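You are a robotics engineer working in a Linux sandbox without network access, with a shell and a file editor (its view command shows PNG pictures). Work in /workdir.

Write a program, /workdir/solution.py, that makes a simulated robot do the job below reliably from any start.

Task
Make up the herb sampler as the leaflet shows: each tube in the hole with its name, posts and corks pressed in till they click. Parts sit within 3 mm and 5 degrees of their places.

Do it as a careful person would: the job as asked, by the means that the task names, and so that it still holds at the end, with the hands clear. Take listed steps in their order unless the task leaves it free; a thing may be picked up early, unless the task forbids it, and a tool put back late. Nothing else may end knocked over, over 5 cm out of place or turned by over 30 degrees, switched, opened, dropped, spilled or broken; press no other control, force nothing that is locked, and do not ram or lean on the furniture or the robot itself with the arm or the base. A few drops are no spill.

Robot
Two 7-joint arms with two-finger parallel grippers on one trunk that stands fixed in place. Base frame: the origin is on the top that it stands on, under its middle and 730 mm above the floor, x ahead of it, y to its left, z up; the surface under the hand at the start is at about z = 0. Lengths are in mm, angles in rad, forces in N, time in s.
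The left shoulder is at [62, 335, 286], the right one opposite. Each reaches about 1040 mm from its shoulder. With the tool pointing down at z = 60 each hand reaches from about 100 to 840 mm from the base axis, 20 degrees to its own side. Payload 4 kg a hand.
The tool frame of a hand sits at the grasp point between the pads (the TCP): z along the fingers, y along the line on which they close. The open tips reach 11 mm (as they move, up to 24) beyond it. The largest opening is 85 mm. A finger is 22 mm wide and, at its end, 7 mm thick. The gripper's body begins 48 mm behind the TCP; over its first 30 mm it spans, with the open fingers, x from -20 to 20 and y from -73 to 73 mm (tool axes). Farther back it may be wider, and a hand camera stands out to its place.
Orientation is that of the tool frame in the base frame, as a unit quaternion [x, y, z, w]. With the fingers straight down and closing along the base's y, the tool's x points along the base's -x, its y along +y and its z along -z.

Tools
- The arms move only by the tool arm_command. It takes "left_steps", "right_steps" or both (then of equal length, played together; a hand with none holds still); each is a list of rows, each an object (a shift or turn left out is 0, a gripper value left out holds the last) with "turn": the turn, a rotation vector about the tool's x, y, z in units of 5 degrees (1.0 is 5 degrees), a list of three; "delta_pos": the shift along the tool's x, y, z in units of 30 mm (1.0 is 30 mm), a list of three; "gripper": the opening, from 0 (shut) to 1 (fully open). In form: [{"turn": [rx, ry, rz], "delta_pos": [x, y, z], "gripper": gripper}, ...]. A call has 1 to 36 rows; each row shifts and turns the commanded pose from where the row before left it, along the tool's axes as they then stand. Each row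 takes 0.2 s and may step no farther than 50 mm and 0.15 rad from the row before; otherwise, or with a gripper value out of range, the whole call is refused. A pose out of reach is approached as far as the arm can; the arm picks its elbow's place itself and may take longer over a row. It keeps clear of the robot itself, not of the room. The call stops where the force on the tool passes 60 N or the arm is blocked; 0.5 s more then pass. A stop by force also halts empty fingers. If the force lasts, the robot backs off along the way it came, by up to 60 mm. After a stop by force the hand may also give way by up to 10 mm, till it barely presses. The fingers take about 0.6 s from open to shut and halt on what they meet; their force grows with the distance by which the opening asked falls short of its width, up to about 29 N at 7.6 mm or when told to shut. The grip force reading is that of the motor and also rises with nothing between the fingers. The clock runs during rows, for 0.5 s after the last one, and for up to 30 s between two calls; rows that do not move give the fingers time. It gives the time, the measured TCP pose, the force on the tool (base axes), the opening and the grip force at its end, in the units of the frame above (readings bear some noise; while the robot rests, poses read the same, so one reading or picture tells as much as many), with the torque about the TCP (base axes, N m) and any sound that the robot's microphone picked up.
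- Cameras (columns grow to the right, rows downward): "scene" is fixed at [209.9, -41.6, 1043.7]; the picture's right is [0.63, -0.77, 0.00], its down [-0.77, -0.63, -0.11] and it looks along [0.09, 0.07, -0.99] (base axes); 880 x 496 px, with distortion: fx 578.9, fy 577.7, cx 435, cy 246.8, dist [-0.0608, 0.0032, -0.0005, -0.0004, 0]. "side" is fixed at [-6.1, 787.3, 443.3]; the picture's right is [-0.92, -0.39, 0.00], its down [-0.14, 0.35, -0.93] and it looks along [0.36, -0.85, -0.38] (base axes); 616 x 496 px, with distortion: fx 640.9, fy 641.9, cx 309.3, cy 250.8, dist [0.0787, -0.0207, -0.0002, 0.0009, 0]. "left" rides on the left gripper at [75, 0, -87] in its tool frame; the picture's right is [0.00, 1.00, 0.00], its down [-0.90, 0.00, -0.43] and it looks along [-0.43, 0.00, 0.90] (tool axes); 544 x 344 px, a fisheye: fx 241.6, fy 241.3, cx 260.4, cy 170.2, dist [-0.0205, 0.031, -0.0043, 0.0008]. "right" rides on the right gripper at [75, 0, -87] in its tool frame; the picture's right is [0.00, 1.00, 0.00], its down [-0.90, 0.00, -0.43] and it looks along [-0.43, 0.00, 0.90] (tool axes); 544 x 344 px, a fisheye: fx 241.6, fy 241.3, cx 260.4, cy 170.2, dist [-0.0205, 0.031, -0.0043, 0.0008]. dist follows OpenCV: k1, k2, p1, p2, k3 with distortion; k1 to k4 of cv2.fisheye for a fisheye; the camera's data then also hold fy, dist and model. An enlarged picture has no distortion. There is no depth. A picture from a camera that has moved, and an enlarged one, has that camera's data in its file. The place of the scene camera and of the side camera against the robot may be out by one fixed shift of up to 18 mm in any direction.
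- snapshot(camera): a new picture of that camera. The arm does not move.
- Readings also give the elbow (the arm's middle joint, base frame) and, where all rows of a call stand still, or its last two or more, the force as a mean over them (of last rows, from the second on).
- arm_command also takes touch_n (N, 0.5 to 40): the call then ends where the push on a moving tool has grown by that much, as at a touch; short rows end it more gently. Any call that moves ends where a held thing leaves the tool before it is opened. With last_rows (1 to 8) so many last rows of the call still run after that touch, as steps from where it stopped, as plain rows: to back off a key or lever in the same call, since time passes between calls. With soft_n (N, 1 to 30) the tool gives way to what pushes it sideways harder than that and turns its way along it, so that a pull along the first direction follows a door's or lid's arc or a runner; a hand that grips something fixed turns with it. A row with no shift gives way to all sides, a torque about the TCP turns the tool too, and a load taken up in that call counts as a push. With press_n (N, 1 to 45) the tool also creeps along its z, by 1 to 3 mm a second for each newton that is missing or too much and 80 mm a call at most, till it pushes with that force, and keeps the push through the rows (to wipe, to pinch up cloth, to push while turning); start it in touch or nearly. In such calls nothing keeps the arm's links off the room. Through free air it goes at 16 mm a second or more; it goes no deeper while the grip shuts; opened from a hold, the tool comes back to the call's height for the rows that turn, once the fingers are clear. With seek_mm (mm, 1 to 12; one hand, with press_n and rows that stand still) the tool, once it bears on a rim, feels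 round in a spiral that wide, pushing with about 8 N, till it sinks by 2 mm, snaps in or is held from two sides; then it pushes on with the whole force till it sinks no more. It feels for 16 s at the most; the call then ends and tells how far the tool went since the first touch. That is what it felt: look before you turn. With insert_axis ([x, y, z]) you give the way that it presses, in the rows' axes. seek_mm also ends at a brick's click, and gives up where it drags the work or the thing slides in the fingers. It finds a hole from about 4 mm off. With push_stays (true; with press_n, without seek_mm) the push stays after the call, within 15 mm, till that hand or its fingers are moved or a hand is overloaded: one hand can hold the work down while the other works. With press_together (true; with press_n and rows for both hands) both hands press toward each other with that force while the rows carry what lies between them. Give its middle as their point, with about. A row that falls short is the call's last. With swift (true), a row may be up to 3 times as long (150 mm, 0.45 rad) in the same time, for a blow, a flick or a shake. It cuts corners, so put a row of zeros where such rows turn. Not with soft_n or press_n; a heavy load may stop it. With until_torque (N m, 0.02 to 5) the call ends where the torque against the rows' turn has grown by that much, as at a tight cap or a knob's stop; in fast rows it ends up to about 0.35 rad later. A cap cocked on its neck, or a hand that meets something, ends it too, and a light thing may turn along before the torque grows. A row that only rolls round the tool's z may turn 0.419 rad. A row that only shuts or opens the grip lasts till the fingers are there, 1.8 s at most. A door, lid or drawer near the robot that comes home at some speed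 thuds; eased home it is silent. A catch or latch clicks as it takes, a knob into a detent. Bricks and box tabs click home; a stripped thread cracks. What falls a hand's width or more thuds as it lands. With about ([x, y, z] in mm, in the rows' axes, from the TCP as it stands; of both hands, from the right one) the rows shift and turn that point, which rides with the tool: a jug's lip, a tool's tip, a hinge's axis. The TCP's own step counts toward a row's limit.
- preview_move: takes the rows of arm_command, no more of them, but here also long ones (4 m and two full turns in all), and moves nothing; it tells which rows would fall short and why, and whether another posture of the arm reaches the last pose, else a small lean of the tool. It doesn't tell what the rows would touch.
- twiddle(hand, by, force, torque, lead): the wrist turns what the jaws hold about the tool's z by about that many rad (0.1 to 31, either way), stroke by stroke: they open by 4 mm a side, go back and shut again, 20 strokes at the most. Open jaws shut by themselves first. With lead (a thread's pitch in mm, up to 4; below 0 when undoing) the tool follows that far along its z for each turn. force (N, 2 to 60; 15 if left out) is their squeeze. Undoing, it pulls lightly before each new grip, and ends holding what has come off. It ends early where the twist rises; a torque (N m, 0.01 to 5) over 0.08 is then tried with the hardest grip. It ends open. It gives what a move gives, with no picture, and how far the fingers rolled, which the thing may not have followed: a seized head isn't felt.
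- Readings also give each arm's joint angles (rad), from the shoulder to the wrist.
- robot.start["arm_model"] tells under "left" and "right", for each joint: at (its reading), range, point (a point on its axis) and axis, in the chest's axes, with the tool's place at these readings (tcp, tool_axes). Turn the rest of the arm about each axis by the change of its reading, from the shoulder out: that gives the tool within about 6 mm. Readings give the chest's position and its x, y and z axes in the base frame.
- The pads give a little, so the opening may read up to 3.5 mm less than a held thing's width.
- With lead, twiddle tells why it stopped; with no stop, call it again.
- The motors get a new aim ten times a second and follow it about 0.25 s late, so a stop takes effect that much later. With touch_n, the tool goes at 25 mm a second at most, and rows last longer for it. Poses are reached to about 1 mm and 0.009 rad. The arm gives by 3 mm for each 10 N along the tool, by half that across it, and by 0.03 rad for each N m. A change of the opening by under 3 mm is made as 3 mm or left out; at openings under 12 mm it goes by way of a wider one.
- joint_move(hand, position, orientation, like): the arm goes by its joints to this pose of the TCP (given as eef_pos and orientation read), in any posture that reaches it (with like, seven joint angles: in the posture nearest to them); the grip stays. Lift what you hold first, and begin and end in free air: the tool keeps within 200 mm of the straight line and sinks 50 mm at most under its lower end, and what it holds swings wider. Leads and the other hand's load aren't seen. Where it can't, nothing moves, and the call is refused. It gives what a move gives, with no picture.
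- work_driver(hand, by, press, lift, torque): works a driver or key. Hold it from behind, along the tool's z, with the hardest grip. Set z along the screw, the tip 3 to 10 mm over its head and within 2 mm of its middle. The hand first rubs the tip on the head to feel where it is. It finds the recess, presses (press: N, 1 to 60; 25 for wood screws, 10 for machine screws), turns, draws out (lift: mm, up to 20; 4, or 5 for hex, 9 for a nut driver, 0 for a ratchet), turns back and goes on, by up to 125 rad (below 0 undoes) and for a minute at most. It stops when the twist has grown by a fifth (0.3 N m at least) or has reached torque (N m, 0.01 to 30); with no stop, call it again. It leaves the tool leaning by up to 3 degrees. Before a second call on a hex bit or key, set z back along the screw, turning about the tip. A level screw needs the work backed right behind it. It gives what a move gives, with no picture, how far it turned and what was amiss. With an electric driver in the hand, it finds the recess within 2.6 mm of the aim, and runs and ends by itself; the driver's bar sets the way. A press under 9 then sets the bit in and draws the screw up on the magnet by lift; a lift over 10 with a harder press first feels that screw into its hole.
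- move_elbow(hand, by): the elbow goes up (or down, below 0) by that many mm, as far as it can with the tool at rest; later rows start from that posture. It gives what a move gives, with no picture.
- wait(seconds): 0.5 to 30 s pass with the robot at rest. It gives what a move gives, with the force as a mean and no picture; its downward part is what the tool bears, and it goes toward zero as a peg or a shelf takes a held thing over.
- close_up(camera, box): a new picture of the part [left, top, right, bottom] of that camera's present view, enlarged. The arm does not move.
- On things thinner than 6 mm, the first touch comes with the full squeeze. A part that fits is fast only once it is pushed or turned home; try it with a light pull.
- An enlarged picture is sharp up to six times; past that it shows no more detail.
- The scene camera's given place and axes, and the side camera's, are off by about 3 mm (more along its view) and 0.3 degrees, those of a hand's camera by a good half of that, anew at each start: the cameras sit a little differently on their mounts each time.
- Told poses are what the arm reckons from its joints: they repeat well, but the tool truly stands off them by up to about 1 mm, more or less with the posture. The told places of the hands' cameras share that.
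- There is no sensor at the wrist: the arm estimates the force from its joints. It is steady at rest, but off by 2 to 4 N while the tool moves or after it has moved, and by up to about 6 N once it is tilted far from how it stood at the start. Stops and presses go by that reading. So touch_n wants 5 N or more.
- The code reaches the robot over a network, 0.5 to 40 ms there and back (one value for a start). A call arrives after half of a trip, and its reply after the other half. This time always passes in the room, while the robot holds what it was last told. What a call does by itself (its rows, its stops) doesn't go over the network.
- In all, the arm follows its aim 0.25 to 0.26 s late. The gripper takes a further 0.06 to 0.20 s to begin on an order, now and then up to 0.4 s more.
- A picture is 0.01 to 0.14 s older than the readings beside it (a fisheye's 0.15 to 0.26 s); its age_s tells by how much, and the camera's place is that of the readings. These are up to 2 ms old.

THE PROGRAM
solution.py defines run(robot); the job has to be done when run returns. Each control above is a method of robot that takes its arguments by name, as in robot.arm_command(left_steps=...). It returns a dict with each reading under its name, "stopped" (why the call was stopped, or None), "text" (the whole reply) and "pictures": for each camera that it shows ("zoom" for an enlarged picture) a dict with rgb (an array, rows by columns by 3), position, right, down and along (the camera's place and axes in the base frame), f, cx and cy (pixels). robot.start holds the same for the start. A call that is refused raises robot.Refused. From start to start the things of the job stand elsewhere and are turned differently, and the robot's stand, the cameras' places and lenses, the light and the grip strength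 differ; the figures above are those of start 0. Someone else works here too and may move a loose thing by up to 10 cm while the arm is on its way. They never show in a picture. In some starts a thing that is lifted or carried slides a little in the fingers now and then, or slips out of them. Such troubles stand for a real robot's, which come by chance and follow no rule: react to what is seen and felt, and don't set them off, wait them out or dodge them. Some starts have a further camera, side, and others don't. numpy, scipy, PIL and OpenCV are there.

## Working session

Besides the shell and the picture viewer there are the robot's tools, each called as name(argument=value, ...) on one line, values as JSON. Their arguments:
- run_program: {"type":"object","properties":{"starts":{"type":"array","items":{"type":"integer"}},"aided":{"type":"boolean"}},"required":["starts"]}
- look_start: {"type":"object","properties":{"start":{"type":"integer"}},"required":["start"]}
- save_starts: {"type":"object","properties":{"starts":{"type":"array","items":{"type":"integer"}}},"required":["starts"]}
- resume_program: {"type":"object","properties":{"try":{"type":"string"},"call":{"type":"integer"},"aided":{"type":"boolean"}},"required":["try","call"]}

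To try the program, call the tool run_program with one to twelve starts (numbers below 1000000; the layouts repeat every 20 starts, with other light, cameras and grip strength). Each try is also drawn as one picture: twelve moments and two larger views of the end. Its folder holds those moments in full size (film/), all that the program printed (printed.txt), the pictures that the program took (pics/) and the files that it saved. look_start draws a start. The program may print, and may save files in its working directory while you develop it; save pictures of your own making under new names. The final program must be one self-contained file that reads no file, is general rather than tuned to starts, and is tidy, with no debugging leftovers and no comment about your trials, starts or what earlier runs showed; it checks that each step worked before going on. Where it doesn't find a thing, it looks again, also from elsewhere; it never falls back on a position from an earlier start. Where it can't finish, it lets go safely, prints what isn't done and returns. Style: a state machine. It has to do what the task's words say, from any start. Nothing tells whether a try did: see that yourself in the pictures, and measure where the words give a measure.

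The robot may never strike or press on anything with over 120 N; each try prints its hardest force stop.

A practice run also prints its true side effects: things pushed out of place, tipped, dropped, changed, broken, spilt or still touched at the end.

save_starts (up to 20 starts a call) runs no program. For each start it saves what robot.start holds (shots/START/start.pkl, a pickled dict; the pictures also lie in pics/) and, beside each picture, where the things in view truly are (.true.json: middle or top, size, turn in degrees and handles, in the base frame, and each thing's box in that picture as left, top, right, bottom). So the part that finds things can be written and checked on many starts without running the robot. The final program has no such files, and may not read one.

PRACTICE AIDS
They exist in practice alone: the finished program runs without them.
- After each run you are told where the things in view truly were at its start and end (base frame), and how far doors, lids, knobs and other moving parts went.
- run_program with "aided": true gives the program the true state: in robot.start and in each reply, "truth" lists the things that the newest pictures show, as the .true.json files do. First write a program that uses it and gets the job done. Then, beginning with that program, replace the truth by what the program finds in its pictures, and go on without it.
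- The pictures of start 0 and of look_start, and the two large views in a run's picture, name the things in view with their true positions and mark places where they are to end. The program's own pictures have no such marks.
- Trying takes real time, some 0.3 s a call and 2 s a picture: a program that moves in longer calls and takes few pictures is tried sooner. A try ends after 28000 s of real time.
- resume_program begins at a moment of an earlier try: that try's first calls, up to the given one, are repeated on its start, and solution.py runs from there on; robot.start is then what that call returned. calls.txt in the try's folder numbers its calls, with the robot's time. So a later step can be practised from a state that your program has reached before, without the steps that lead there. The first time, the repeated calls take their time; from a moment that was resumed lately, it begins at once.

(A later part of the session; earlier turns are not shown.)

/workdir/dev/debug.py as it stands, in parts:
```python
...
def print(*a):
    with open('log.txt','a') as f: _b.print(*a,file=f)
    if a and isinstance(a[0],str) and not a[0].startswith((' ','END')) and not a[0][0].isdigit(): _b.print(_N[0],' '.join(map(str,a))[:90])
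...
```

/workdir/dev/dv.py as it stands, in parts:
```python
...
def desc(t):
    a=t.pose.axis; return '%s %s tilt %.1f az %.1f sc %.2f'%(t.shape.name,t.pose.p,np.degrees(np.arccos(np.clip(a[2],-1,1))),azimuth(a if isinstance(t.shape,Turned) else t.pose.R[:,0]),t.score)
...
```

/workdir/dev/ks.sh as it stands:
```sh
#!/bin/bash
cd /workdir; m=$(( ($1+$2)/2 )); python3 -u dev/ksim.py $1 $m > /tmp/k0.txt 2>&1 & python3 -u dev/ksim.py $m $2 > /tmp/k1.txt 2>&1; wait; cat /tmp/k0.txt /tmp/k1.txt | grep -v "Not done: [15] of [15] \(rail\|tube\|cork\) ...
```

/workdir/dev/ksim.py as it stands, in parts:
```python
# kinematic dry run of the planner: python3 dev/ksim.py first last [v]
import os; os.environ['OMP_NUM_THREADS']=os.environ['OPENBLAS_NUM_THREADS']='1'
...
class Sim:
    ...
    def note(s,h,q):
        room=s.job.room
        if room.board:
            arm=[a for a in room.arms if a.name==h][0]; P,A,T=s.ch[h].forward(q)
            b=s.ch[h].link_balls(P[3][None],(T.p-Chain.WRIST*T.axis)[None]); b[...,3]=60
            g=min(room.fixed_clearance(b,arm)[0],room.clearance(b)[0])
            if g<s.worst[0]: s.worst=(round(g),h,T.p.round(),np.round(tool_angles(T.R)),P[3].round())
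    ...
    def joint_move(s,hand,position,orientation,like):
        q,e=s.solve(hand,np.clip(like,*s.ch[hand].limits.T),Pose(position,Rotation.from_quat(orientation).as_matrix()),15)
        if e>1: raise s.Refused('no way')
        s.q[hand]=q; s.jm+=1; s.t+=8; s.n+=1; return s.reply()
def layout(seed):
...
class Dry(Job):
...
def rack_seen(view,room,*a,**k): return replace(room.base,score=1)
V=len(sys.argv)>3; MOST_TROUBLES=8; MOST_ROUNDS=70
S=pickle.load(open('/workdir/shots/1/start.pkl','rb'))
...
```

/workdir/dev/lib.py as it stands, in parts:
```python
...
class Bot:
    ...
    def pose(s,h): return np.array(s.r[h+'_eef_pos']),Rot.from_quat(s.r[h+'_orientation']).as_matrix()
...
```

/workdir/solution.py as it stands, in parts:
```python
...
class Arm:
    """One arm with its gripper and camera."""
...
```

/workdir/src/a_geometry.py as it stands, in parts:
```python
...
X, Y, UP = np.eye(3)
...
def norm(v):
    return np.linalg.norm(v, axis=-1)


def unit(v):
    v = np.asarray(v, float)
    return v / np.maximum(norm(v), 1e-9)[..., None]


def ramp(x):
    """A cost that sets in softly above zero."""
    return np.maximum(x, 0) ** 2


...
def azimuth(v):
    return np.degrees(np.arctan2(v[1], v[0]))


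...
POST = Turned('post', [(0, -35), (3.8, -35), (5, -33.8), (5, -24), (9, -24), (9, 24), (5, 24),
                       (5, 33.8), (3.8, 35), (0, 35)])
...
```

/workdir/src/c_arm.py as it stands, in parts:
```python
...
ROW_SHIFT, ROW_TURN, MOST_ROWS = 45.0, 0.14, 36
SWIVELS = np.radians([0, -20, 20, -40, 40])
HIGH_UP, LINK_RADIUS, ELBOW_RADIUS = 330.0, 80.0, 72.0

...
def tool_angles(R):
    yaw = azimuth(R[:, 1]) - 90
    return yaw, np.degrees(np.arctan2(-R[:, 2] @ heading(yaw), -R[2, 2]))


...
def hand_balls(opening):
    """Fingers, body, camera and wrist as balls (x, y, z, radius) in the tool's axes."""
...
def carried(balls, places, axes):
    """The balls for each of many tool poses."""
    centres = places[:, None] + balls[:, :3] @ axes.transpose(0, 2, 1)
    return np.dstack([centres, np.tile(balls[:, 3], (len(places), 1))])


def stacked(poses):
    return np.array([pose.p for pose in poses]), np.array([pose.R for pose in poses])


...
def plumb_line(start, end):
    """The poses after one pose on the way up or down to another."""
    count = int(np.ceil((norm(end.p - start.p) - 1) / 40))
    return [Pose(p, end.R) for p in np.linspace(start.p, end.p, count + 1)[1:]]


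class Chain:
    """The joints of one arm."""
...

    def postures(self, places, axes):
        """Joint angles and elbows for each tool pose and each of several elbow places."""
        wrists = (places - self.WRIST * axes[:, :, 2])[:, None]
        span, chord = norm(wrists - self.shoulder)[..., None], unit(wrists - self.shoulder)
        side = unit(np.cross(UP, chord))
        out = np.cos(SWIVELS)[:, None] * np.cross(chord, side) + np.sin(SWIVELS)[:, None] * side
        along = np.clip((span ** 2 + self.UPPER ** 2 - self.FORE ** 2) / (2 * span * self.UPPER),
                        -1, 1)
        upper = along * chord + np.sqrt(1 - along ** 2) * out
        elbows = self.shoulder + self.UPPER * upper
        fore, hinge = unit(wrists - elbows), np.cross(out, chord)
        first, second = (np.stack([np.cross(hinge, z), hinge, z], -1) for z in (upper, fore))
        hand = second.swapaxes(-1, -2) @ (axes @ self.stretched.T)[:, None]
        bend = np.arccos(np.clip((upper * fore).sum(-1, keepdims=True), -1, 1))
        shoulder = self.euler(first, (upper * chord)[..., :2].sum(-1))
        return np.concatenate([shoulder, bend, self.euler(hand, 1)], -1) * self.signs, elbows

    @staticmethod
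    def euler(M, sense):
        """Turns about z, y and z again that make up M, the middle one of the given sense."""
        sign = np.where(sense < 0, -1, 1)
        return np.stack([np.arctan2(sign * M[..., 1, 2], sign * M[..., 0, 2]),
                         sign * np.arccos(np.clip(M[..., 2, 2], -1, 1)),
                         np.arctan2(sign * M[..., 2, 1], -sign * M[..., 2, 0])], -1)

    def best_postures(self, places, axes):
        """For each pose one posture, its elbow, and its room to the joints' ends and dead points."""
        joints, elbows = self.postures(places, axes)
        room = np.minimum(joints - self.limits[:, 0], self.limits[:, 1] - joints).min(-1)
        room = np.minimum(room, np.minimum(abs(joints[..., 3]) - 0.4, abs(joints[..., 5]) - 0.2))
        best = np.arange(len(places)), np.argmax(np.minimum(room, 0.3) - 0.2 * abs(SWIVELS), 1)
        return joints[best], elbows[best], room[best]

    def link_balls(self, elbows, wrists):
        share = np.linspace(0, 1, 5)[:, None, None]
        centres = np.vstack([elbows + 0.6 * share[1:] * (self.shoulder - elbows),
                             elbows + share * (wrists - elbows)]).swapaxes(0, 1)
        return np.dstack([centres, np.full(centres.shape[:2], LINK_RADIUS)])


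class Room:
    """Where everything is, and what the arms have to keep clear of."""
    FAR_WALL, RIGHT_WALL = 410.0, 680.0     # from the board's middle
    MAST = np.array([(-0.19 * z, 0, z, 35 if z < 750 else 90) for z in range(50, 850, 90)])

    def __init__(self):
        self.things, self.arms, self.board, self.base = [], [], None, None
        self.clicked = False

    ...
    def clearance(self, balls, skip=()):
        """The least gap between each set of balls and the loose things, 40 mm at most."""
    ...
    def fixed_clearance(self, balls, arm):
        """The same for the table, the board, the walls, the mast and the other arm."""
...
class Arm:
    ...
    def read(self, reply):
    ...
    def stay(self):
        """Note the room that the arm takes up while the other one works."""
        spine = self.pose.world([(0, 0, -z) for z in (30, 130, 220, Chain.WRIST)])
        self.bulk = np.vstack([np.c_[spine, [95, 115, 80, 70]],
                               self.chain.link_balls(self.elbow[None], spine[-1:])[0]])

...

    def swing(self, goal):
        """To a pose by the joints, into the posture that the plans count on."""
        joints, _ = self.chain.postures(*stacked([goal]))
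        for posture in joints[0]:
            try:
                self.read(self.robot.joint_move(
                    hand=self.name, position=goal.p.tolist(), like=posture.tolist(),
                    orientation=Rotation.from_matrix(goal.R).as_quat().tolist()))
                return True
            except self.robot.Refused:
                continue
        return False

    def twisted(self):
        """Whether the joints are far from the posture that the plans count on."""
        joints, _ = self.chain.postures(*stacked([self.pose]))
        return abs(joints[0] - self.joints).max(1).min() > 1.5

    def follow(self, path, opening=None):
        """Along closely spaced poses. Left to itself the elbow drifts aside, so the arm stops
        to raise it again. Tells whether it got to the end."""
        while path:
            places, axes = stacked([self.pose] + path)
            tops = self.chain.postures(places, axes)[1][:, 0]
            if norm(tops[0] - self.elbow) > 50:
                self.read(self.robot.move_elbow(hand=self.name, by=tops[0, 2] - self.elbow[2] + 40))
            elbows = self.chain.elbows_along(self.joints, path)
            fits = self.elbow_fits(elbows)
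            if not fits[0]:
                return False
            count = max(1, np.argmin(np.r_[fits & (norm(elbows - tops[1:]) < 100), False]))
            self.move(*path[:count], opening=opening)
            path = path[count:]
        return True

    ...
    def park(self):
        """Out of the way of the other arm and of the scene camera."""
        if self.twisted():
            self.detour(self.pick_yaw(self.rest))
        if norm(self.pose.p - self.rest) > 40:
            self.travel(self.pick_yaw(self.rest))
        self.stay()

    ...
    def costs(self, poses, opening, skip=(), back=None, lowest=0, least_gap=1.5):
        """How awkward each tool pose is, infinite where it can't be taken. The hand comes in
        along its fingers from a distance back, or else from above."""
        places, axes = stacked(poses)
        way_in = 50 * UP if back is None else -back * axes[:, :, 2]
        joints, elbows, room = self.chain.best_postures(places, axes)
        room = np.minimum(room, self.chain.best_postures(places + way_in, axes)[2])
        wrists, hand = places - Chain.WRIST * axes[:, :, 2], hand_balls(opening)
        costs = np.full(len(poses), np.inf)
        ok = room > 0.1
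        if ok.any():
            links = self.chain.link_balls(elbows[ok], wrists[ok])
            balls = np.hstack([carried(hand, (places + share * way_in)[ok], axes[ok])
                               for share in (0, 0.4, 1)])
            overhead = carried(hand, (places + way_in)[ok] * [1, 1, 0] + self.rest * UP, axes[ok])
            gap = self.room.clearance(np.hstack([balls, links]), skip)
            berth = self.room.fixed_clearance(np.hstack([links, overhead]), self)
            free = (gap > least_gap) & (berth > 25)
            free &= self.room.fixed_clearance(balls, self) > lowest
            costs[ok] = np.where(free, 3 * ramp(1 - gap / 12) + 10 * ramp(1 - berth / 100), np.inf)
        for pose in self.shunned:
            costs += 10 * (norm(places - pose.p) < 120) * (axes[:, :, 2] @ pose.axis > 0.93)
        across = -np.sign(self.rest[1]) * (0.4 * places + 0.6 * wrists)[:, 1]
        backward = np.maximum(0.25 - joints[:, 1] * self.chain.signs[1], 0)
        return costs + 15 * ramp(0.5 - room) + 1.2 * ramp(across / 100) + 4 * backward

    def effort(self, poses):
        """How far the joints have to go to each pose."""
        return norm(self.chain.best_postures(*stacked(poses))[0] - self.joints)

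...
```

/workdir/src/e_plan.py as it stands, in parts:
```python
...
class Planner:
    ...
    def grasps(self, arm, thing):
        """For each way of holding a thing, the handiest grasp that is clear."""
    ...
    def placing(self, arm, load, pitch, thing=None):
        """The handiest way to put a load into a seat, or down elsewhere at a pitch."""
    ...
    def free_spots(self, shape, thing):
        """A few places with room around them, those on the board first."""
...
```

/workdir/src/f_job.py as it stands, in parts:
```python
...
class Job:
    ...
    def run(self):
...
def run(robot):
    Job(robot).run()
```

```bash
cat /tmp/bash_jobs.1000/2eb5f2a5708d/stdout | cut -c1-120
```

```text
== 0 troubles 0 aside 3 jm 2 t 485 cpu 25 maxcost 19 worst 40 left [373. 422. 300.] [55.  0.] [ 85. 338. 706.]
== 1 troubles 0 aside 2 jm 2 t 492 cpu 28 maxcost 18 worst 21 left [ 397. -163.  260.] [-164.   38.] [144.  73. 608.]
== 2 troubles 0 aside 4 jm 2 t 503 cpu 26 maxcost 18 worst 40 left [373. 422. 300.] [55.  0.] [ 85. 338. 706.]
== 3 troubles 0 aside 2 jm 1 t 423 cpu 21 maxcost 14 worst 40 left [372. 423. 300.] [54.  0.] [ 85. 338. 706.]
== 4 troubles 0 aside 2 jm 2 t 503 cpu 29 maxcost 17 worst 31 right [336. -78. 102.] [ 0. 52.] [ 381. -181.  513.]
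approach: the left arm did not get to [ 330. -194.   85.]
== 5 troubles 1 aside 6 jm 4 t 590 cpu 34 maxcost 19 worst -17 left [ 330. -194.  330.] [-179.   38.] [100. 107. 641.]
== 6 troubles 0 aside 3 jm 2 t 487 cpu 26 maxcost 18 worst 33 right [288. -83.  72.] [-195.  -52.] [ 403. -273.  523.]
== 7 troubles 0 aside 3 jm 2 t 501 cpu 29 maxcost 17 worst 40 left [373. 422. 300.] [55.  0.] [ 85. 338. 706.]
== 8 troubles 0 aside 4 jm 4 t 537 cpu 30 maxcost 37 worst 40 left [367. 423. 300.] [54.  0.] [ 80. 338. 706.]
== 9 troubles 0 aside 3 jm 2 t 485 cpu 26 maxcost 18 worst 30 right [ 383. -447.   69.] [-150.  -45.] [ 392. -292.  541.
approach: the right arm did not get to [336. -78. 102.]
== 10 troubles 1 aside 3 jm 3 t 491 cpu 26 maxcost 18 worst 40 left [373. 422. 300.] [55.  0.] [ 85. 338. 706.]
== 11 troubles 0 aside 3 jm 1 t 450 cpu 24 maxcost 21 worst 40 left [374. 420. 300.] [55.  0.] [ 86. 338. 706.]
== 12 troubles 0 aside 3 jm 2 t 518 cpu 28 maxcost 21 worst 40 left [374. 420. 300.] [55.  0.] [ 86. 338. 706.]
== 13 troubles 0 aside 4 jm 2 t 585 cpu 32 maxcost 23 worst 34 right [418. -44.  38.] [-60.  38.] [ 368. -242.  559.]
approach: the right arm did not get to [336. -78. 102.]
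== 14 troubles 1 aside 1 jm 3 t 449 cpu 26 maxcost 20 worst 40 left [373. 422. 300.] [55.  0.] [ 85. 338. 706.]
== 15 troubles 0 aside 2 jm 2 t 526 cpu 32 maxcost 19 worst 40 left [372. 423. 300.] [54.  0.] [ 85. 338. 706.]
== 16 troubles 0 aside 5 jm 4 t 542 cpu 26 maxcost 19 worst 27 right [286. -78. 102.] [ 0. 52.] [ 361. -178.  538.]
== 17 troubles 0 aside 2 jm 4 t 492 cpu 23 maxcost 19 worst 24 right [286. -78. 102.] [ 0. 52.] [ 343. -145.  536.]
== 18 troubles 0 aside 1 jm 2 t 485 cpu 24 maxcost 18 worst 31 left [327. -38. 300.] [-137.   38.] [109. 119. 646.]
== 19 troubles 0 aside 2 jm 2 t 472 cpu 20 maxcost 19 worst 33 right [ 413. -364.   85.] [-106.   38.] [ 272. -471.  621
== 20 troubles 0 aside 7 jm 2 t 631 cpu 34 maxcost 18 worst 24 right [ 377. -252.   79.] [-135.  -45.] [ 337. -142.  541
== 21 troubles 0 aside 1 jm 2 t 437 cpu 22 maxcost 22 worst 40 left [373. 421. 300.] [55.  0.] [ 86. 338. 706.]
approach: the right arm did not get to [ 387. -225.   85.]
== 22 troubles 1 aside 3 jm 4 t 520 cpu 27 maxcost 17 worst 32 right [336. -78. 102.] [ 0. 52.] [ 381. -181.  513.]
== 23 troubles 0 aside 3 jm 2 t 513 cpu 27 maxcost 18 worst 40 left [372. 423. 300.] [54.  0.] [ 85. 338. 706.]
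approach: the left arm did not get to [ 405. -134.   79.]
== 24 troubles 1 aside 4 jm 3 t 494 cpu 26 maxcost 18 worst 21 left [382.  71.  79.] [-150.  -45.] [376. 220. 541.]
== 25 troubles 0 aside 4 jm 2 t 472 cpu 23 maxcost 18 worst 40 left [373. 422. 300.] [55.  0.] [ 85. 338. 706.]
approach: the right arm did not get to [ 276. -351.   81.]
approach: the right arm did not get to [ 299. -353.   62.]
approach: the right arm did not get to [ 276. -351.   81.]
approach: the right arm did not get to [ 299. -353.   62.]
approach: the right arm did not get to [ 276. -351.   81.]
approach: the right arm did not get to [ 299. -353.   62.]
approach: the right arm did not get to [ 276. -351.   81.]
approach: the right arm did not get to [ 299. -353.   62.]
== 26 troubles 8 aside 4 jm 10 t 590 cpu 31 maxcost 17 worst 33 right [288. -83.  72.] [-195.  -52.] [ 407. -284.  520.]
== 27 troubles 0 aside 5 jm 2 t 533 cpu 33 maxcost 19 worst 32 right [289. -78.  62.] [-180.  -52.] [ 385. -183.  509.]
== 28 troubles 0 aside 3 jm 7 t 533 cpu 27 maxcost 19 worst 20 right [220. 208. 330.] [-0. -0.] [ 189. -104.  617.]
== 29 troubles 0 aside 6 jm 3 t 556 cpu 27 maxcost 18 worst 25 right [ 396. -120.   63.] [ 7. 38.] [ 382. -199.  523.]
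grasp: the right arm did not get to [336. -78. 102.]
== 30 troubles 1 aside 8 jm 3 t 720 cpu 44 maxcost 19 worst 36 right [ 420. -366.   27.] [-120.  -45.] [ 389. -219.  523
== 31 troubles 0 aside 6 jm 1 t 603 cpu 35 maxcost 22 worst 32 right [327.  25. 102.] [-30.  52.] [ 365. -188.  538.]
approach: the right arm did not get to [ 287. -394.  103.]
== 32 troubles 1 aside 6 jm 3 t 524 cpu 26 maxcost 15 worst 40 left [374. 420. 300.] [55.  0.] [ 86. 338. 706.]
== 33 troubles 0 aside 6 jm 1 t 606 cpu 38 maxcost 19 worst 34 right [286. -37.  72.] [-210.  -52.] [ 379. -237.  543.]
approach: the right arm did not get to [ 330. -246.   73.]
approach: the right arm did not get to [336. -78. 102.]
carry: the left arm did not get to [ 326. -173.   78.]
== 34 troubles 4 aside 7 jm 10 t 727 cpu 41 maxcost 20 worst 40 left [373. 422. 300.] [55.  0.] [ 85. 338. 706.]
approach: the left arm did not get to [413. -67.  63.]
== 35 troubles 1 aside 3 jm 2 t 532 cpu 25 maxcost 19 worst 27 right [ 462. -314.   75.] [ 0. 38.] [ 412. -374.  512.]
== 36 troubles 0 aside 1 jm 4 t 466 cpu 21 maxcost 19 worst 40 left [368. 422. 300.] [55.  0.] [ 81. 338. 706.]
== 37 troubles 0 aside 4 jm 5 t 543 cpu 22 maxcost 19 worst 33 right [ 433. -313.   28.] [66. 38.] [ 359. -184.  544.]
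== 38 troubles 0 aside 6 jm 2 t 619 cpu 28 maxcost 19 worst 20 left [410. 273.  87.] [-184.  -41.] [386. 238. 535.]
== 39 troubles 0 aside 3 jm 2 t 503 cpu 23 maxcost 19 worst 39 right [288. -83.  72.] [-195.  -52.] [ 392. -246.  530.]
```

```bash
cd /workdir && python3 - <<'E'
p='dev/ksim.py'; s=open(p).read()
s=s.replace("V=len(sys.argv)>3;",'''_ic,_gl,_cf,_fo=Arm.is_clear,Arm.glide,Arm.can_follow,Arm.follow
WHY=[]
def is_clear(self,across,goal,opening):
    r=_ic(self,across,goal,opening)
    if V and not r:
        up, down = plumb_line(self.pose, across[0]), plumb_line(across[-1], goal)
        places, axes = stacked(up + across + down); joints, elbows, room = self.chain.best_postures(places, axes)
        roll=np.unwrap(np.r_[self.joints[6], joints[:, 6]]); lean=joints[:, 1] * self.chain.signs[1]
        L=self.chain.link_balls(elbows, places - Chain.WRIST * axes[:, :, 2]); H=carried(hand_balls(opening), places, axes)
        w='room' if room[len(up):].min()<.03 else 'roll' if abs(roll[1+len(up):]).max()>3 else 'lean' if lean.min() < min(lean[len(up)], lean[-1], 0) - 0.25 else 'Lth' if self.room.clearance(L).min()<0 else 'Lfix' if self.room.fixed_clearance(L,self).min()<0 else 'Hth' if self.room.clearance(H).min()<0 else 'Hfix' if self.room.fixed_clearance(H,self).min()<0 else '14'
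        WHY.append('%d%s'%(across[0].p[2],w))
    return r
def can_follow(s,p): r=_cf(s,p); WHY.append('%dCF%d'%(p[0].p[2],r)); return r
def follow(s,*a): r=_fo(s,*a); WHY.append('F%d'%r); return r
def glide(s,g,o):
    WHY.clear(); p=s.pose; q=s.joints; r=_gl(s,g,o)
    if V and not r: print('   glide',s.name,p.p.round(),np.round(tool_angles(p.R)),q.round(1),'->',g.p.round(),np.round(tool_angles(g.R)),s.chain.best_postures(*stacked([g]))[0][0].round(1),' '.join(WHY))
    return r
Arm.is_clear,Arm.glide,Arm.can_follow,Arm.follow=is_clear,glide,can_follow,follow
V=len(sys.argv)>3;''')
open(p,'w').write(s)
E
(for s in 26 10 5; do python3 -u dev/ksim.py $s $((s+1)) v 2>&1 | grep -v "^  grasp" | head -6; done > /tmp/k0.txt &  for s in 22 32 35 24; do python3 -u dev/ksim.py $s $((s+1)) v | grep -v "^  grasp"; done >/tmp/k1.txt; wait); cat /tmp/k0.txt /tmp/k1.txt | cut -c1-330
```

```text
   glide left [265. 297. 170.] [-30.  30.] [ 0.4  0.4  0.1  2.1  0.1  1.2 -2.9] -> [272.   4. 230.] [75. 30.] [ 0.6  0.2  0.   2.1 -0.7  0.8  1.7] 230roll 230roll 230lean 255roll 255roll 255lean 280roll 280roll 280lean 305roll 305roll 305lean 330roll 330roll 330lean
   glide right [270.  -2. 213.] [-240.    0.] [ 0.9  0.3 -0.1  1.8  0.   1.  -2.1] -> [ 276. -351.   81.] [-5. 30.] [-0.5  0.7 -0.6  2.1  0.3  1.   2.7] 213roll 213roll 213roll 238roll 238roll 238roll 263roll 263roll 263roll 288roll 288roll 288roll 313roll 313roll 313roll 173roll 173roll 173roll 133roll 133room 133roll 93roll 93
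   glide right [ 276. -351.  330.] [-5. 30.] [ 0.4  0.2  0.6  1.7 -0.   1.8 -3. ] -> [ 276. -351.   81.] [-5. 30.] [-0.5  0.7 -0.6  2.1  0.3  1.   2.7] 329roll 329roll 329roll 289roll 289roll 289roll 249roll 249roll 249roll 209roll 209roll 209roll 169roll 169roll 169roll 129roll 129roll 129roll 89roll 89room 89room
approach: the right arm did not get to [ 276. -351.   81.]
   glide right [ 380. -460.  300.] [-15.  -0.] [ 0.3  0.1  0.8  1.8 -0.1  1.3 -2.9] -> [ 299. -353.   62.] [-5. 52.] [-0.6  1.1 -0.8  1.7  0.4  1.5  2.6] 299roll 299roll 299roll 324room 324room 324room 259roll 259roll 259roll 219roll 219roll 219roll 179roll 179roll 179roll 139roll 139roll 139roll 99roll 99roll 99roll
   glide right [ 299. -353.  330.] [-5. -0.] [-0.7 -0.2 -0.5  1.9 -0.1  1.4 -3. ] -> [ 299. -353.   62.] [-5. 52.] [-0.6  1.1 -0.8  1.7  0.4  1.5  2.6] 330room 330room 330room 290roll 290roll 290roll 250roll 250roll 250roll 210roll 210roll 210roll 170roll 170roll 170roll 130roll 130roll 130roll 90roll 90roll 90roll
   glide right [270. 158. 155.] [-150.    0.] [ 1.2  0.7  0.1  1.4 -0.1  1.1 -0.6] -> [336. -78. 102.] [ 0. 52.] [ 0.2  1.  -0.4  1.4 -0.1  1.6  2.6] 154Lth 154Lth 154roll 179Lth 179Lth 179roll 204Lth 204Lth 204roll 229Lth 229Lth 229roll 254Lth 254Lth 254roll 279Lth 279Lth 279roll 304room 304room 304room 329room 329room 329room 
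   glide right [336. -78. 330.] [-0. -0.] [ 0.7  0.2  0.   1.6 -0.   1.4  2.4] -> [336. -78. 102.] [ 0. 52.] [ 0.2  1.  -0.4  1.4 -0.1  1.6  2.6] 330room 330room 330room 290room 290room 290room 250Lth 250Lth 250roll 210Lth 210Lth 210roll 170Lth 170Lth 170roll 130Lth 130Lth 130roll
approach: the right arm did not get to [336. -78. 102.]
   glide left [265. 297. 170.] [-30.  30.] [ 0.4  0.4  0.1  2.1  0.1  1.2 -2.9] -> [272.   4. 230.] [75. 30.] [ 0.6  0.2 -0.   2.1 -0.7  0.8  1.7] 230roll 230roll 230lean 255roll 255roll 255lean 280roll 280roll 280lean 305roll 305roll 305lean 330roll 330roll 330lean
== 10 troubles 1 aside 3 jm 3 t 491 cpu 23 maxcost 18 worst 40 left [373. 422. 300.] [55.  0.] [ 85. 338. 706.]
   glide left [380. 460. 300.] [-120.    0.] [ 0.5  0.1  1.   1.8 -0.1  1.3 -0.5] -> [ 330. -194.   85.] [-179.   38.] [ 1.4  0.9  0.   1.5  0.9  0.9 -2.1] 299Lfix 299Lfix 299roll 324Lfix 324Lfix 324roll 259Lfix 259Lfix 259roll 219Lfix 219Lfix 219roll 179Lfix 179Lfix 179roll 139Lfix 139Lfix 139roll 99Hth 99Hth 99roll
   glide left [ 330. -194.  330.] [-179.   38.] [ 1.4  0.6  0.   1.2  0.7  1.3 -1.6] -> [ 330. -194.   85.] [-179.   38.] [ 1.4  0.9  0.   1.5  0.9  0.9 -2.1] 330Lfix 330Lfix 330roll 290Lfix 290Lfix 290roll 250Lfix 250Lfix 250roll 210Lfix 210Lfix 210roll 170Lfix 170Lfix 170roll 130Lfix 130Lfix 130roll 90Lfix 90Lfix 90roll
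approach: the left arm did not get to [ 330. -194.   85.]
   glide left [ 330. -194.  330.] [-179.   38.] [ 1.4  0.6  0.   1.2  0.7  1.3 -1.6] -> [380. 460. 300.] [15.  0.] [ 0.6  0.3  1.3  1.8 -0.3  1.3 -2.7] 330roll 330roll 330Lfix
   glide left [265. 297. 170.] [-30.  30.] [ 0.4  0.4  0.1  2.1  0.1  1.2 -2.9] -> [272.   4. 230.] [75. 30.] [ 0.6  0.2 -0.   2.1 -0.7  0.8  1.7] 230roll 230roll 230lean 255roll 255roll 255lean 280roll 280roll 280lean 305roll 305roll 305lean 330roll 330roll 330lean
== 5 troubles 1 aside 6 jm 4 t 590 cpu 31 maxcost 19 worst -17 left [ 330. -194.  330.] [-179.   38.] [100. 107. 641.]
   glide right [300.  40. 181.] [-180.    0.] [ 1.4  0.5  0.6  1.7 -0.3  1.  -0.7] -> [ 387. -225.   85.] [18. 38.] [-0.1  1.  -0.8  1.5  0.5  1.5  2.6] 181roll 181roll 181roll 206roll 206roll 206roll 231roll 231roll 231roll 256roll 256roll 256roll 281roll 281roll 281roll 306roll 306roll 306roll 141roll 141roll 141roll 101roll 1
   glide right [ 387. -225.  330.] [18. -0.] [ 1.3  0.1  1.1  1.7 -0.1  1.4 -3. ] -> [ 387. -225.   85.] [18. 38.] [-0.1  1.  -0.8  1.5  0.5  1.5  2.6] 329room 329room 329room 289roll 289roll 289roll 249roll 249roll 249roll 209roll 209roll 209roll 169roll 169roll 169roll 129roll 129roll 129roll 89roll 89roll 89roll
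approach: the right arm did not get to [ 387. -225.   85.]
   glide right [ 387. -225.  330.] [18. -0.] [ 1.3  0.1  1.1  1.7 -0.1  1.4 -3. ] -> [ 380. -460.  300.] [-15.   0.] [ 0.6  0.3  1.3  1.8 -0.3  1.3 -2.7] 329roll 329roll 329roll
   glide left [265. 297. 170.] [-30.  30.] [ 0.4  0.4  0.1  2.1  0.1  1.2 -2.9] -> [272.   4. 230.] [75. 30.] [ 0.6  0.2  0.   2.1 -0.7  0.8  1.7] 230roll 230roll 230lean 255roll 255roll 255lean 280roll 280roll 280lean 305roll 305roll 305lean 330roll 330roll 330lean
== 22 troubles 1 aside 3 jm 4 t 520 cpu 23 maxcost 17 worst 32 right [336. -78. 102.] [ 0. 52.] [ 381. -181.  513.]
   glide right [ 270. -144.  213.] [30.  0.] [ 0.6  0.1 -0.1  2.1  0.   1.   2.9] -> [ 287. -394.  103.] [-15.  15.] [-0.8  0.5 -0.8  2.2  0.4  0.9  2.7] 213roll 213roll 213roll 238roll 238roll 238roll 263roll 263roll 263roll 288roll 288roll 288roll 313roll 313roll 313roll 173roll 173roll 173roll 133Hth 133roll 133roll
   glide right [ 287. -394.  330.] [-15.  15.] [ 1.3  0.1  1.7  1.8 -0.   1.6 -3. ] -> [ 287. -394.  103.] [-15.  15.] [-0.8  0.5 -0.8  2.2  0.4  0.9  2.7] 330roll 330roll 330roll 290roll 290roll 290roll 250roll 250roll 250roll 210roll 210roll 210roll 170roll 170roll 170roll 130roll 130roll 130roll
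approach: the right arm did not get to [ 287. -394.  103.]
   glide right [ 287. -394.  330.] [-15.  15.] [ 1.3  0.1  1.7  1.8 -0.   1.6 -3. ] -> [ 380. -460.  300.] [-15.   0.] [ 0.6  0.3  1.3  1.8 -0.3  1.3 -2.7] 330roll 330roll 330roll
== 32 troubles 1 aside 6 jm 3 t 524 cpu 23 maxcost 15 worst 40 left [374. 420. 300.] [55.  0.] [ 86. 338. 706.]
   glide left [380. 460. 300.] [-120.    0.] [ 0.4  0.1  0.9  1.8 -0.1  1.3 -0.5] -> [413. -67.  63.] [-203.   52.] [1.5 0.9 0.5 2.3 2.6 0.7 2.8] 299roll 299roll 299roll 324roll 324roll 324roll 259roll 259roll 259roll 219roll 219roll 219roll 179roll 179roll 179roll 139roll 139roll 139roll 99roll 99roll 99roll
   glide left [413. -67. 330.] [-203.   52.] [ 1.2  0.2  0.   2.   1.3  0.6 -1.7] -> [413. -67.  63.] [-203.   52.] [1.5 0.9 0.5 2.3 2.6 0.7 2.8] 330roll 330roll 330roll 290roll 290roll 290roll 250roll 250roll 250roll 210roll 210roll 210roll 170roll 170roll 170roll 130roll 130roll 130roll 90roll 90roll 90roll
approach: the left arm did not get to [413. -67.  63.]
== 35 troubles 1 aside 3 jm 2 t 532 cpu 25 maxcost 19 worst 27 right [ 462. -314.   75.] [ 0. 38.] [ 412. -374.  512.]
   glide left [265. 297. 170.] [-30.  30.] [ 0.5  0.4  0.2  2.1  0.1  1.2 -2.9] -> [272.   4. 230.] [75. 30.] [ 0.6  0.2  0.   2.1 -0.7  0.8  1.7] 230roll 230roll 230lean 255roll 255roll 255lean 280roll 280roll 280lean 305roll 305roll 305lean 330roll 330roll 330lean
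   glide left [270.  82. 213.] [-90.  -0.] [ 0.6  0.2 -0.3  2.   0.1  1.  -2.5] -> [ 405. -134.   79.] [-150.  -45.] [ 0.6  1.1  0.   1.  -0.7  1.4 -0.9] 213Lth 213Lth 213roll 238Lth 238Lth 238roll 263Lth 263Lth 263roll 288Lth 288Lth 288roll 313Lth 313Lth 313roll 173Lth 173Lth 173roll 133Lth 133Lth 133roll 93Lth 93Lth 93roll
   glide left [ 405. -134.  330.] [-150.  -45.] [ 0.6  0.9  0.   0.7 -0.7  1.9 -1.2] -> [ 405. -134.   79.] [-150.  -45.] [ 0.6  1.1  0.   1.  -0.7  1.4 -0.9] 330Lth 330Lth 330roll 290Lth 290Lth 290roll 250Lth 250Lth 250roll 210Lth 210Lth 210roll 170Lth 170Lth 170roll 130Lth 130Lth 130roll 90Lth 90Lth 90roll
approach: the left arm did not get to [ 405. -134.   79.]
== 24 troubles 1 aside 4 jm 3 t 494 cpu 24 maxcost 18 worst 21 left [382.  71.  79.] [-150.  -45.] [376. 220. 541.]
```

```bash
cd /workdir && cp -r src /tmp/src_v1 && python3 - <<'E'
p='src/c_arm.py'; s=open(p).read()
def rep(a,b):
    global s
    assert s.count(a)==1,a
    s=s.replace(a,b)
rep("SWIVELS = np.radians([0, -20, 20, -40, 40])\n","")
a=s.index("    def postures(self"); b=s.index("    @staticmethod\n    def euler")
s=s[:a]+'''    def postures(self, places, axes):
        """For each tool pose the joint angles with the elbow at its highest, and that elbow."""
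        wrists = places - self.WRIST * axes[:, :, 2]
        span, chord = norm(wrists - self.shoulder)[:, None], unit(wrists - self.shoulder)
        hinge = unit(np.cross(UP, chord))
        along = np.clip((span ** 2 + self.UPPER ** 2 - self.FORE ** 2) / (2 * span * self.UPPER),
                        -1, 1)
        upper = along * chord + np.sqrt(1 - along ** 2) * np.cross(chord, hinge)
        elbows = self.shoulder + self.UPPER * upper
        fore = unit(wrists - elbows)
        first, second = (np.stack([np.cross(hinge, z), hinge, z], -1) for z in (upper, fore))
        shoulder = self.euler(first, (upper * chord)[:, :2].sum(1))
        bend = np.arccos(np.clip((upper * fore).sum(1), -1, 1))
        wrist = self.euler(second.swapaxes(1, 2) @ axes @ self.stretched.T, 1)
        return np.c_[shoulder, bend, wrist] * self.signs, elbows

'''+s[b:]
a=s.index("    def best_postures(self"); b=s.index("class Room:")
s=s[:a]+'''    def leeway(self, joints):
        """How far postures are from the joints' ends and from the arm's dead points."""
        ends = np.minimum(joints - self.limits[:, 0], self.limits[:, 1] - joints).min(1)
        return np.min([ends, abs(joints[:, 3]) - 0.4, abs(joints[:, 5]) - 0.2], axis=0)

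    def link_balls(self, elbows, places, axes):
        """The upper arm and the forearm as balls, for each of many tool poses."""
        share, wrists = np.linspace(0, 1, 5)[:, None, None], places - self.WRIST * axes[:, :, 2]
        centres = np.vstack([elbows + 0.6 * share[1:] * (self.shoulder - elbows),
                             elbows + share * (wrists - elbows)]).swapaxes(0, 1)
        return np.dstack([centres, np.full(centres.shape[:2], LINK_RADIUS)])


'''+s[b:]
rep("self.chain.link_balls(self.elbow[None], spine[-1:])[0]])","self.chain.link_balls(self.elbow[None], *stacked([self.pose]))[0]])")
a=s.index("    def swing(self"); b=s.index("    def follow(self")
s=s[:a]+'''    def posture_at(self, pose):
        return self.chain.postures(*stacked([pose]))[0][0]

    def swing(self, goal):
        """To a pose by the joints, into the posture that the plans count on."""
        try:
            self.read(self.robot.joint_move(
                hand=self.name, position=goal.p.tolist(), like=self.posture_at(goal).tolist(),
                orientation=Rotation.from_matrix(goal.R).as_quat().tolist()))
        except self.robot.Refused:
            return False
        return True

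'''+s[b:]
rep("        if self.twisted():\n","        if abs(self.posture_at(self.pose) - self.joints).max() > 1.8:\n")
rep("tops = self.chain.postures(places, axes)[1][:, 0]","tops = self.chain.postures(places, axes)[1]")
rep('''        joints, elbows, room = self.chain.best_postures(places, axes)
        roll, lean = np.unwrap(np.r_[self.joints[6], joints[:, 6]]), joints[:, 1] * self.chain.signs[1]
        if (room[len(up):].min() < 0.03 or abs(roll[1 + len(up):]).max() > 3.0 or
                lean.min() < min(lean[len(up)], lean[-1], 0) - 0.25):
            return False
        hand = hand_balls(opening)
        balls = np.hstack([carried(hand, places, axes),
                           self.chain.link_balls(elbows, places - Chain.WRIST * axes[:, :, 2])])
''','''        joints, elbows = self.chain.postures(places, axes)
        joints[:, 6] = np.unwrap(np.r_[self.joints[6], joints[:, 6]])[1:]
        leeway, lean = self.chain.leeway(joints), joints[:, 1] * self.chain.signs[1]
        if (leeway.min() < min(leeway[0] - 0.02, 0.03) or leeway[-1] < 0 or
                lean.min() < min(lean[len(up)], lean[-1], 0) - 0.25):
            return False
        hand = hand_balls(opening)
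        balls = np.hstack([carried(hand, places, axes), self.chain.link_balls(elbows, places, axes)])
''')
a=s.index("        places, axes = stacked(poses)\n        way_in"); b=s.index("        for pose in self.shunned:")
s=s[:a]+'''        places, axes = stacked(poses)
        entries = places + (50 * UP if back is None else -back * axes[:, :, 2])
        stages = places, entries, entries * [1, 1, 0] + self.rest * UP
        joints, elbows = zip(*(self.chain.postures(stage, axes) for stage in stages))
        leeway = np.minimum(*map(self.chain.leeway, joints[:2]))
        ok = (leeway > 0.1) & (np.ptp([posture[:, 6] for posture in joints], axis=0) < 2)
        costs = np.full(len(poses), np.inf)
        if ok.any():
            links = np.hstack([self.chain.link_balls(elbow, stage, axes)[ok]
                               for elbow, stage in zip(elbows, stages)])
            *hand, overhead = (carried(hand_balls(opening), stage[ok], axes[ok])
                               for stage in (0.6 * places + 0.4 * entries, *stages))
            gap = self.room.clearance(np.hstack(hand + [links]), skip)
            berth = self.room.fixed_clearance(np.hstack([links, overhead]), self)
            free = (gap > least_gap) & (berth > 20)
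            free &= self.room.fixed_clearance(np.hstack(hand), self) > lowest
            costs[ok] = np.where(free, 3 * ramp(1 - gap / 12) + 10 * ramp(1 - berth / 90), np.inf)
'''+s[b:]
rep('''        across = -np.sign(self.rest[1]) * (0.4 * places + 0.6 * wrists)[:, 1]
        backward = np.maximum(0.25 - joints[:, 1] * self.chain.signs[1], 0)
        return costs + 15 * ramp(0.5 - room) +''','''        across = -np.sign(self.rest[1]) * (places[:, 1] - 0.6 * Chain.WRIST * axes[:, 1, 2])
        backward = np.maximum(0.25 - joints[0][:, 1] * self.chain.signs[1], 0)
        return costs + 15 * ramp(0.5 - leeway) +''')
rep("self.chain.best_postures(*stacked(poses))[0] - self.joints","self.chain.postures(*stacked(poses))[0] - self.joints")
open(p,'w').write(s)
p='dev/ksim.py'; s=open(p).read()
s=s.replace("link_balls(P[3][None],(T.p-Chain.WRIST*T.axis)[None])","link_balls(P[3][None],*stacked([T]))").replace("joints, elbows, room = self.chain.best_postures(places, axes)","joints, elbows = self.chain.postures(places, axes); room=self.chain.leeway(joints)").replace("link_balls(elbows, places - Chain.WRIST * axes[:, :, 2])","link_balls(elbows, places,axes)").replace("best_postures","postures")
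open(p,'w').write(s)
E
sed -i 's/cut -c1-150/cut -c1-110/' dev/ks.sh; dev/ks.sh 0 40
```

```text
== 0 troubles 0 aside 4 jm 1 t 490 cpu 24 maxcost 37 worst 40 left [373. 422. 300.] [55.  0.] [ 85. 338. 706.]
== 1 troubles 0 aside 4 jm 2 t 519 cpu 28 maxcost 19 worst 1 left [ 397. -163.  330.] [-164.   38.] [124.  82.
== 2 troubles 0 aside 5 jm 1 t 505 cpu 23 maxcost 19 worst 40 left [373. 422. 300.] [55.  0.] [ 85. 338. 706.]
== 3 troubles 0 aside 2 jm 1 t 418 cpu 17 maxcost 14 worst 40 left [372. 423. 300.] [54.  0.] [ 85. 338. 706.]
== 4 troubles 0 aside 2 jm 1 t 476 cpu 24 maxcost 17 worst 40 left [373. 422. 300.] [55.  0.] [ 85. 338. 706.]
== 5 troubles 0 aside 6 jm 1 t 562 cpu 28 maxcost 19 worst 40 left [373. 422. 300.] [55.  0.] [ 85. 338. 706.]
== 6 troubles 0 aside 3 jm 1 t 482 cpu 21 maxcost 19 worst 40 left [373. 422. 300.] [55.  0.] [ 85. 338. 706.]
== 7 troubles 0 aside 3 jm 1 t 505 cpu 24 maxcost 18 worst 36 left [327. -45. 102.] [30. 52.] [363. 175. 534.]
== 8 troubles 0 aside 5 jm 2 t 556 cpu 25 maxcost 37 worst 40 left [367. 423. 300.] [54.  0.] [ 80. 338. 706.]
== 9 troubles 0 aside 3 jm 1 t 491 cpu 22 maxcost 21 worst 40 left [374. 420. 300.] [55.  0.] [ 86. 338. 706.]
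== 10 troubles 0 aside 3 jm 1 t 487 cpu 22 maxcost 20 worst 29 left [ 360. -194.   73.] [41. 52.] [364. 111. 4
== 11 troubles 0 aside 3 jm 1 t 437 cpu 20 maxcost 21 worst 40 left [374. 420. 300.] [55.  0.] [ 86. 338. 706.
== 12 troubles 0 aside 3 jm 3 t 534 cpu 23 maxcost 24 worst 15 left [ 258. -164.  173.] [-224.   13.] [-21.  6
== 13 troubles 0 aside 5 jm 1 t 525 cpu 29 maxcost 23 worst 34 right [418. -44.  38.] [-60.  38.] [ 385. -304.
== 14 troubles 0 aside 1 jm 2 t 448 cpu 22 maxcost 20 worst 40 left [373. 422. 300.] [55.  0.] [ 85. 338. 706.
== 15 troubles 0 aside 2 jm 1 t 480 cpu 26 maxcost 18 worst 32 left [334. -11. 102.] [15. 52.] [377. 169. 511.
== 16 troubles 0 aside 5 jm 2 t 582 cpu 25 maxcost 26 worst 39 left [ 271. -175.  112.] [-210.   45.] [ 11.  6
== 17 troubles 0 aside 2 jm 2 t 498 cpu 24 maxcost 24 worst 23 right [ 349. -137.   63.] [ 3. 38.] [ 351. -185
== 18 troubles 0 aside 1 jm 1 t 432 cpu 21 maxcost 18 worst 40 left [372. 423. 300.] [54.  0.] [ 85. 338. 706.
== 19 troubles 0 aside 2 jm 1 t 452 cpu 24 maxcost 20 worst 35 right [288. -83.  62.] [-195.  -52.] [ 395. -23
== 20 troubles 0 aside 7 jm 2 t 638 cpu 31 maxcost 19 worst 40 left [373. 422. 300.] [55.  0.] [ 85. 338. 706.
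== 21 troubles 0 aside 2 jm 1 t 424 cpu 21 maxcost 24 worst 40 left [373. 421. 300.] [55.  0.] [ 86. 338. 706.
== 22 troubles 0 aside 3 jm 1 t 489 cpu 21 maxcost 17 worst 40 left [373. 422. 300.] [55.  0.] [ 85. 338. 706.
== 23 troubles 0 aside 3 jm 1 t 493 cpu 22 maxcost 18 worst 40 left [372. 423. 300.] [54.  0.] [ 85. 338. 706.
== 24 troubles 0 aside 4 jm 1 t 500 cpu 23 maxcost 19 worst 40 left [373. 422. 300.] [55.  0.] [ 85. 338. 706.
== 25 troubles 0 aside 5 jm 1 t 497 cpu 22 maxcost 18 worst 40 left [373. 422. 300.] [55.  0.] [ 85. 338. 706.
== 26 troubles 0 aside 7 jm 1 t 618 cpu 27 maxcost 22 worst 33 right [288. -83.  72.] [-195.  -52.] [ 384. -22
== 27 troubles 0 aside 5 jm 1 t 543 cpu 27 maxcost 19 worst 32 right [289. -78.  62.] [-180.  -52.] [ 385. -18
== 28 troubles 0 aside 4 jm 2 t 534 cpu 23 maxcost 20 worst 35 right [220. 208. 225.] [0. 0.] [142. -85. 618.]
== 29 troubles 0 aside 7 jm 2 t 568 cpu 24 maxcost 22 worst 16 left [ 308. -130.  330.] [-173.   38.] [ 81. 14
== 30 troubles 0 aside 8 jm 2 t 703 cpu 33 maxcost 20 worst 36 right [ 420. -366.   27.] [-120.  -45.] [ 373. 
== 31 troubles 0 aside 9 jm 1 t 602 cpu 34 maxcost 37 worst 40 left [374. 420. 300.] [55.  0.] [ 86. 338. 706.
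== 32 troubles 0 aside 5 jm 1 t 469 cpu 20 maxcost 21 worst 38 right [ 342. -287.   39.] [-210.  -52.] [ 406. 
== 33 troubles 0 aside 7 jm 1 t 636 cpu 31 maxcost 21 worst 22 left [326. -96.  79.] [15. 45.] [327.  82. 496.
== 34 troubles 0 aside 6 jm 1 t 582 cpu 29 maxcost 20 worst 40 left [373. 422. 300.] [55.  0.] [ 85. 338. 706.
== 35 troubles 0 aside 4 jm 1 t 488 cpu 25 maxcost 34 worst 40 left [372. 423. 300.] [54.  0.] [ 85. 338. 706.
== 36 troubles 0 aside 1 jm 2 t 466 cpu 20 maxcost 22 worst 40 left [368. 422. 300.] [55.  0.] [ 81. 338. 706.
== 37 troubles 0 aside 4 jm 3 t 502 cpu 22 maxcost 21 worst 33 right [ 433. -313.   28.] [66. 38.] [ 359. -184
== 38 troubles 0 aside 6 jm 1 t 574 cpu 32 maxcost 19 worst 40 left [372. 423. 300.] [54.  0.] [ 85. 338. 706.
== 39 troubles 0 aside 4 jm 2 t 530 cpu 30 maxcost 19 worst 39 right [288. -83.  72.] [-195.  -52.] [ 395. -25
```

```bash
cd /workdir && cat > dev/t18.py <<'E'
import sys; seeds=[int(v) for v in sys.argv[1:]]; sys.argv=sys.argv[:1]; __name__='x'
exec(open('/workdir/dev/ksim.py').read())
_g=Dry.grasp
class Stop(Exception): pass
def grasp(s):
    if s.plan.cost>30:
        t=s.plan.thing; print(desc(t),t.seat,'board',s.room.board.pose.p); P=s.planner
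        for arm in s.room.arms:
            for g in P.grasps(arm,t):
                for pitch in P.ends(g.load,t):
                    pl=P.placing(arm,g.load,pitch,t)
                    print(arm.name,'%.1f'%g.cost,g.tool.p.round(),np.round(tool_angles(g.tool.R)),pitch,pl and ('%.1f'%pl.cost,pl.target.p.round(),round(azimuth(pl.target.axis))))
        print(np.round(P.free_spots(POST,t)).tolist()); raise Stop
    return _g(s)
Dry.grasp=grasp
for seed in seeds:
    R=Sim(S); J=R.job=Dry(R); J.lay,J.rng=layout(seed); J.click=False; J.aside=0; J.costs=[]
    try: J.run()
    except Stop: pass
E
python3 dev/t18.py 0 8 | awk 'NR<=60'
```

```text
post [270. 158.  56.] tilt 180.0 az -90.0 sc 0.00 0 board [330.  40.   5.]
left 2.3 [263. 145.  69.] [-120.   38.] 90 ('30.9', array([ 270., -240.,   19.]), -30)
left 4.2 [266. 144.  61.] [-105.   38.] 90 ('30.0', array([ 270., -240.,   19.]), -30)
left 2.7 [263. 145.  79.] [-120.   38.] 90 ('25.1', array([ 270., -240.,   19.]), -60)
left 2.8 [263. 145.  89.] [-120.   38.] 90 ('25.2', array([ 270., -240.,   19.]), -60)
left 3.1 [262. 143.  67.] [-120.   45.] 90 ('26.9', array([ 250., -160.,   19.]), 180)
left 5.3 [266. 142.  59.] [-105.   45.] 90 ('26.5', array([ 250., -160.,   19.]), 180)
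left 3.4 [262. 143.  77.] [-120.   45.] 90 ('27.0', array([ 250., -160.,   19.]), 180)
left 3.6 [262. 143.  87.] [-120.   45.] 90 ('24.4', array([ 270., -240.,   19.]), -120)
left 3.7 [270. 139.  65.] [-90.  52.] 90 ('24.7', array([ 250., -160.,   19.]), 180)
left 6.2 [270. 139.  57.] [-90.  52.] 90 ('24.7', array([ 250., -160.,   19.]), 180)
left 4.1 [270. 139.  75.] [-90.  52.] 90 ('24.2', array([ 270., -240.,   19.]), -120)
left 4.3 [270. 139.  85.] [-90.  52.] 90 ('23.3', array([ 270., -240.,   19.]), -120)
left 1.8 [286. 154.  67.] [-195.  -45.] -90 ('22.5', array([ 270., -240.,   19.]), -120)
left 4.0 [286. 154.  59.] [-195.  -45.] -90 ('22.7', array([ 270., -240.,   19.]), -120)
left 2.4 [286. 154.  77.] [-195.  -45.] -90 ('22.3', array([ 270., -240.,   19.]), -120)
left 2.7 [274. 142.  87.] [-255.  -45.] -90 ('22.2', array([ 270., -240.,   19.]), -120)
right 0.7 [277. 145.  69.] [-60.  38.] 90 ('22.3', array([ 270., -240.,   19.]), 120)
right 2.6 [277. 145.  61.] [-60.  38.] 90 ('22.3', array([ 270., -240.,   19.]), 120)
right 1.3 [277. 145.  79.] [-60.  38.] 90 ('22.2', array([ 270., -240.,   19.]), 120)
right 1.6 [277. 145.  89.] [-60.  38.] 90 ('22.2', array([ 270., -240.,   19.]), 120)
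right 0.8 [278. 143.  67.] [-60.  45.] 90 ('21.9', array([ 430., -420.,    9.]), -120)
right 3.0 [278. 143.  59.] [-60.  45.] 90 ('21.9', array([ 430., -420.,    9.]), -120)
right 1.4 [278. 143.  77.] [-60.  45.] 90 ('21.9', array([ 330., -380.,    9.]), -150)
right 1.7 [278. 143.  87.] [-60.  45.] 90 ('21.9', array([ 370., -420.,    9.]), -120)
right 1.2 [283. 145.  65.] [-45.  52.] 90 ('21.7', array([ 430., -420.,    9.]), -120)
right 3.7 [283. 145.  57.] [-45.  52.] 90 ('21.7', array([ 430., -420.,    9.]), -120)
right 1.7 [283. 145.  75.] [-45.  52.] 90 ('21.7', array([ 430., -420.,    9.]), -120)
right 2.0 [279. 142.  85.] [-60.  52.] 90 ('21.7', array([ 430., -420.,    9.]), -120)
right 2.2 [278. 143.  67.] [-240.  -45.] -90 ('21.7', array([ 470., -380.,    9.]), -90)
right 4.3 [278. 143.  59.] [-240.  -45.] -90 ('21.7', array([ 470., -380.,    9.]), -90)
right 2.8 [278. 143.  77.] [-240.  -45.] -90 ('21.7', array([ 430., -420.,    9.]), -120)
right 3.1 [278. 143.  87.] [-240.  -45.] -90 ('21.7', array([ 430., -420.,    9.]), -120)
[[270.0, -240.0, 10.0], [250.0, -160.0, 10.0], [270.0, -380.0, 0.0], [330.0, -380.0, 0.0], [210.0, -380.0, 0.0], [470.0, -380.0, 0.0], [370.0, -420.0, 0.0], [430.0, -420.0, 0.0]]
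post [ 259. -258.   19.] tilt 90.0 az -61.0 sc 0.00 None board [280.  90.   5.]
left 13.5 [ 255. -251.   38.] [-61. -15.] 90 ('24.2', array([ 200., -210.,   19.]), -120)
left 12.6 [ 250. -242.   38.] [-61. -15.] 90 ('23.6', array([ 200., -210.,   19.]), -120)
left 7.7 [ 252. -244.   37.] [-61. -45.] 90 ('22.6', array([ 200., -210.,   19.]), -120)
left 6.6 [ 247. -236.   37.] [-61. -45.] 90 ('22.5', array([ 200., -210.,   19.]), -120)
left 14.5 [ 254. -249.   38.] [-241.   15.] 90 ('15.9', array([ 200., -210.,   19.]), 0)
left 13.9 [ 250. -242.   38.] [-241.   15.] 90 ('9.3', array([ 200., -210.,   19.]), 60)
right 6.8 [ 252. -244.   37.] [-61. -45.] 90 ('21.7', array([ 280., -330.,    9.]), 180)
right 5.7 [ 247. -236.   37.] [-61. -45.] 90 ('21.7', array([ 200., -210.,   19.]), -120)
right 11.1 [ 258. -256.   37.] [-241.  -45.] 90 ('21.7', array([ 280., -330.,    9.]), 180)
[[200.0, -210.0, 10.0], [220.0, -330.0, 0.0], [280.0, -330.0, 0.0], [160.0, -330.0, 0.0], [340.0, -350.0, 0.0], [440.0, -330.0, 0.0], [400.0, -370.0, 0.0]]
```

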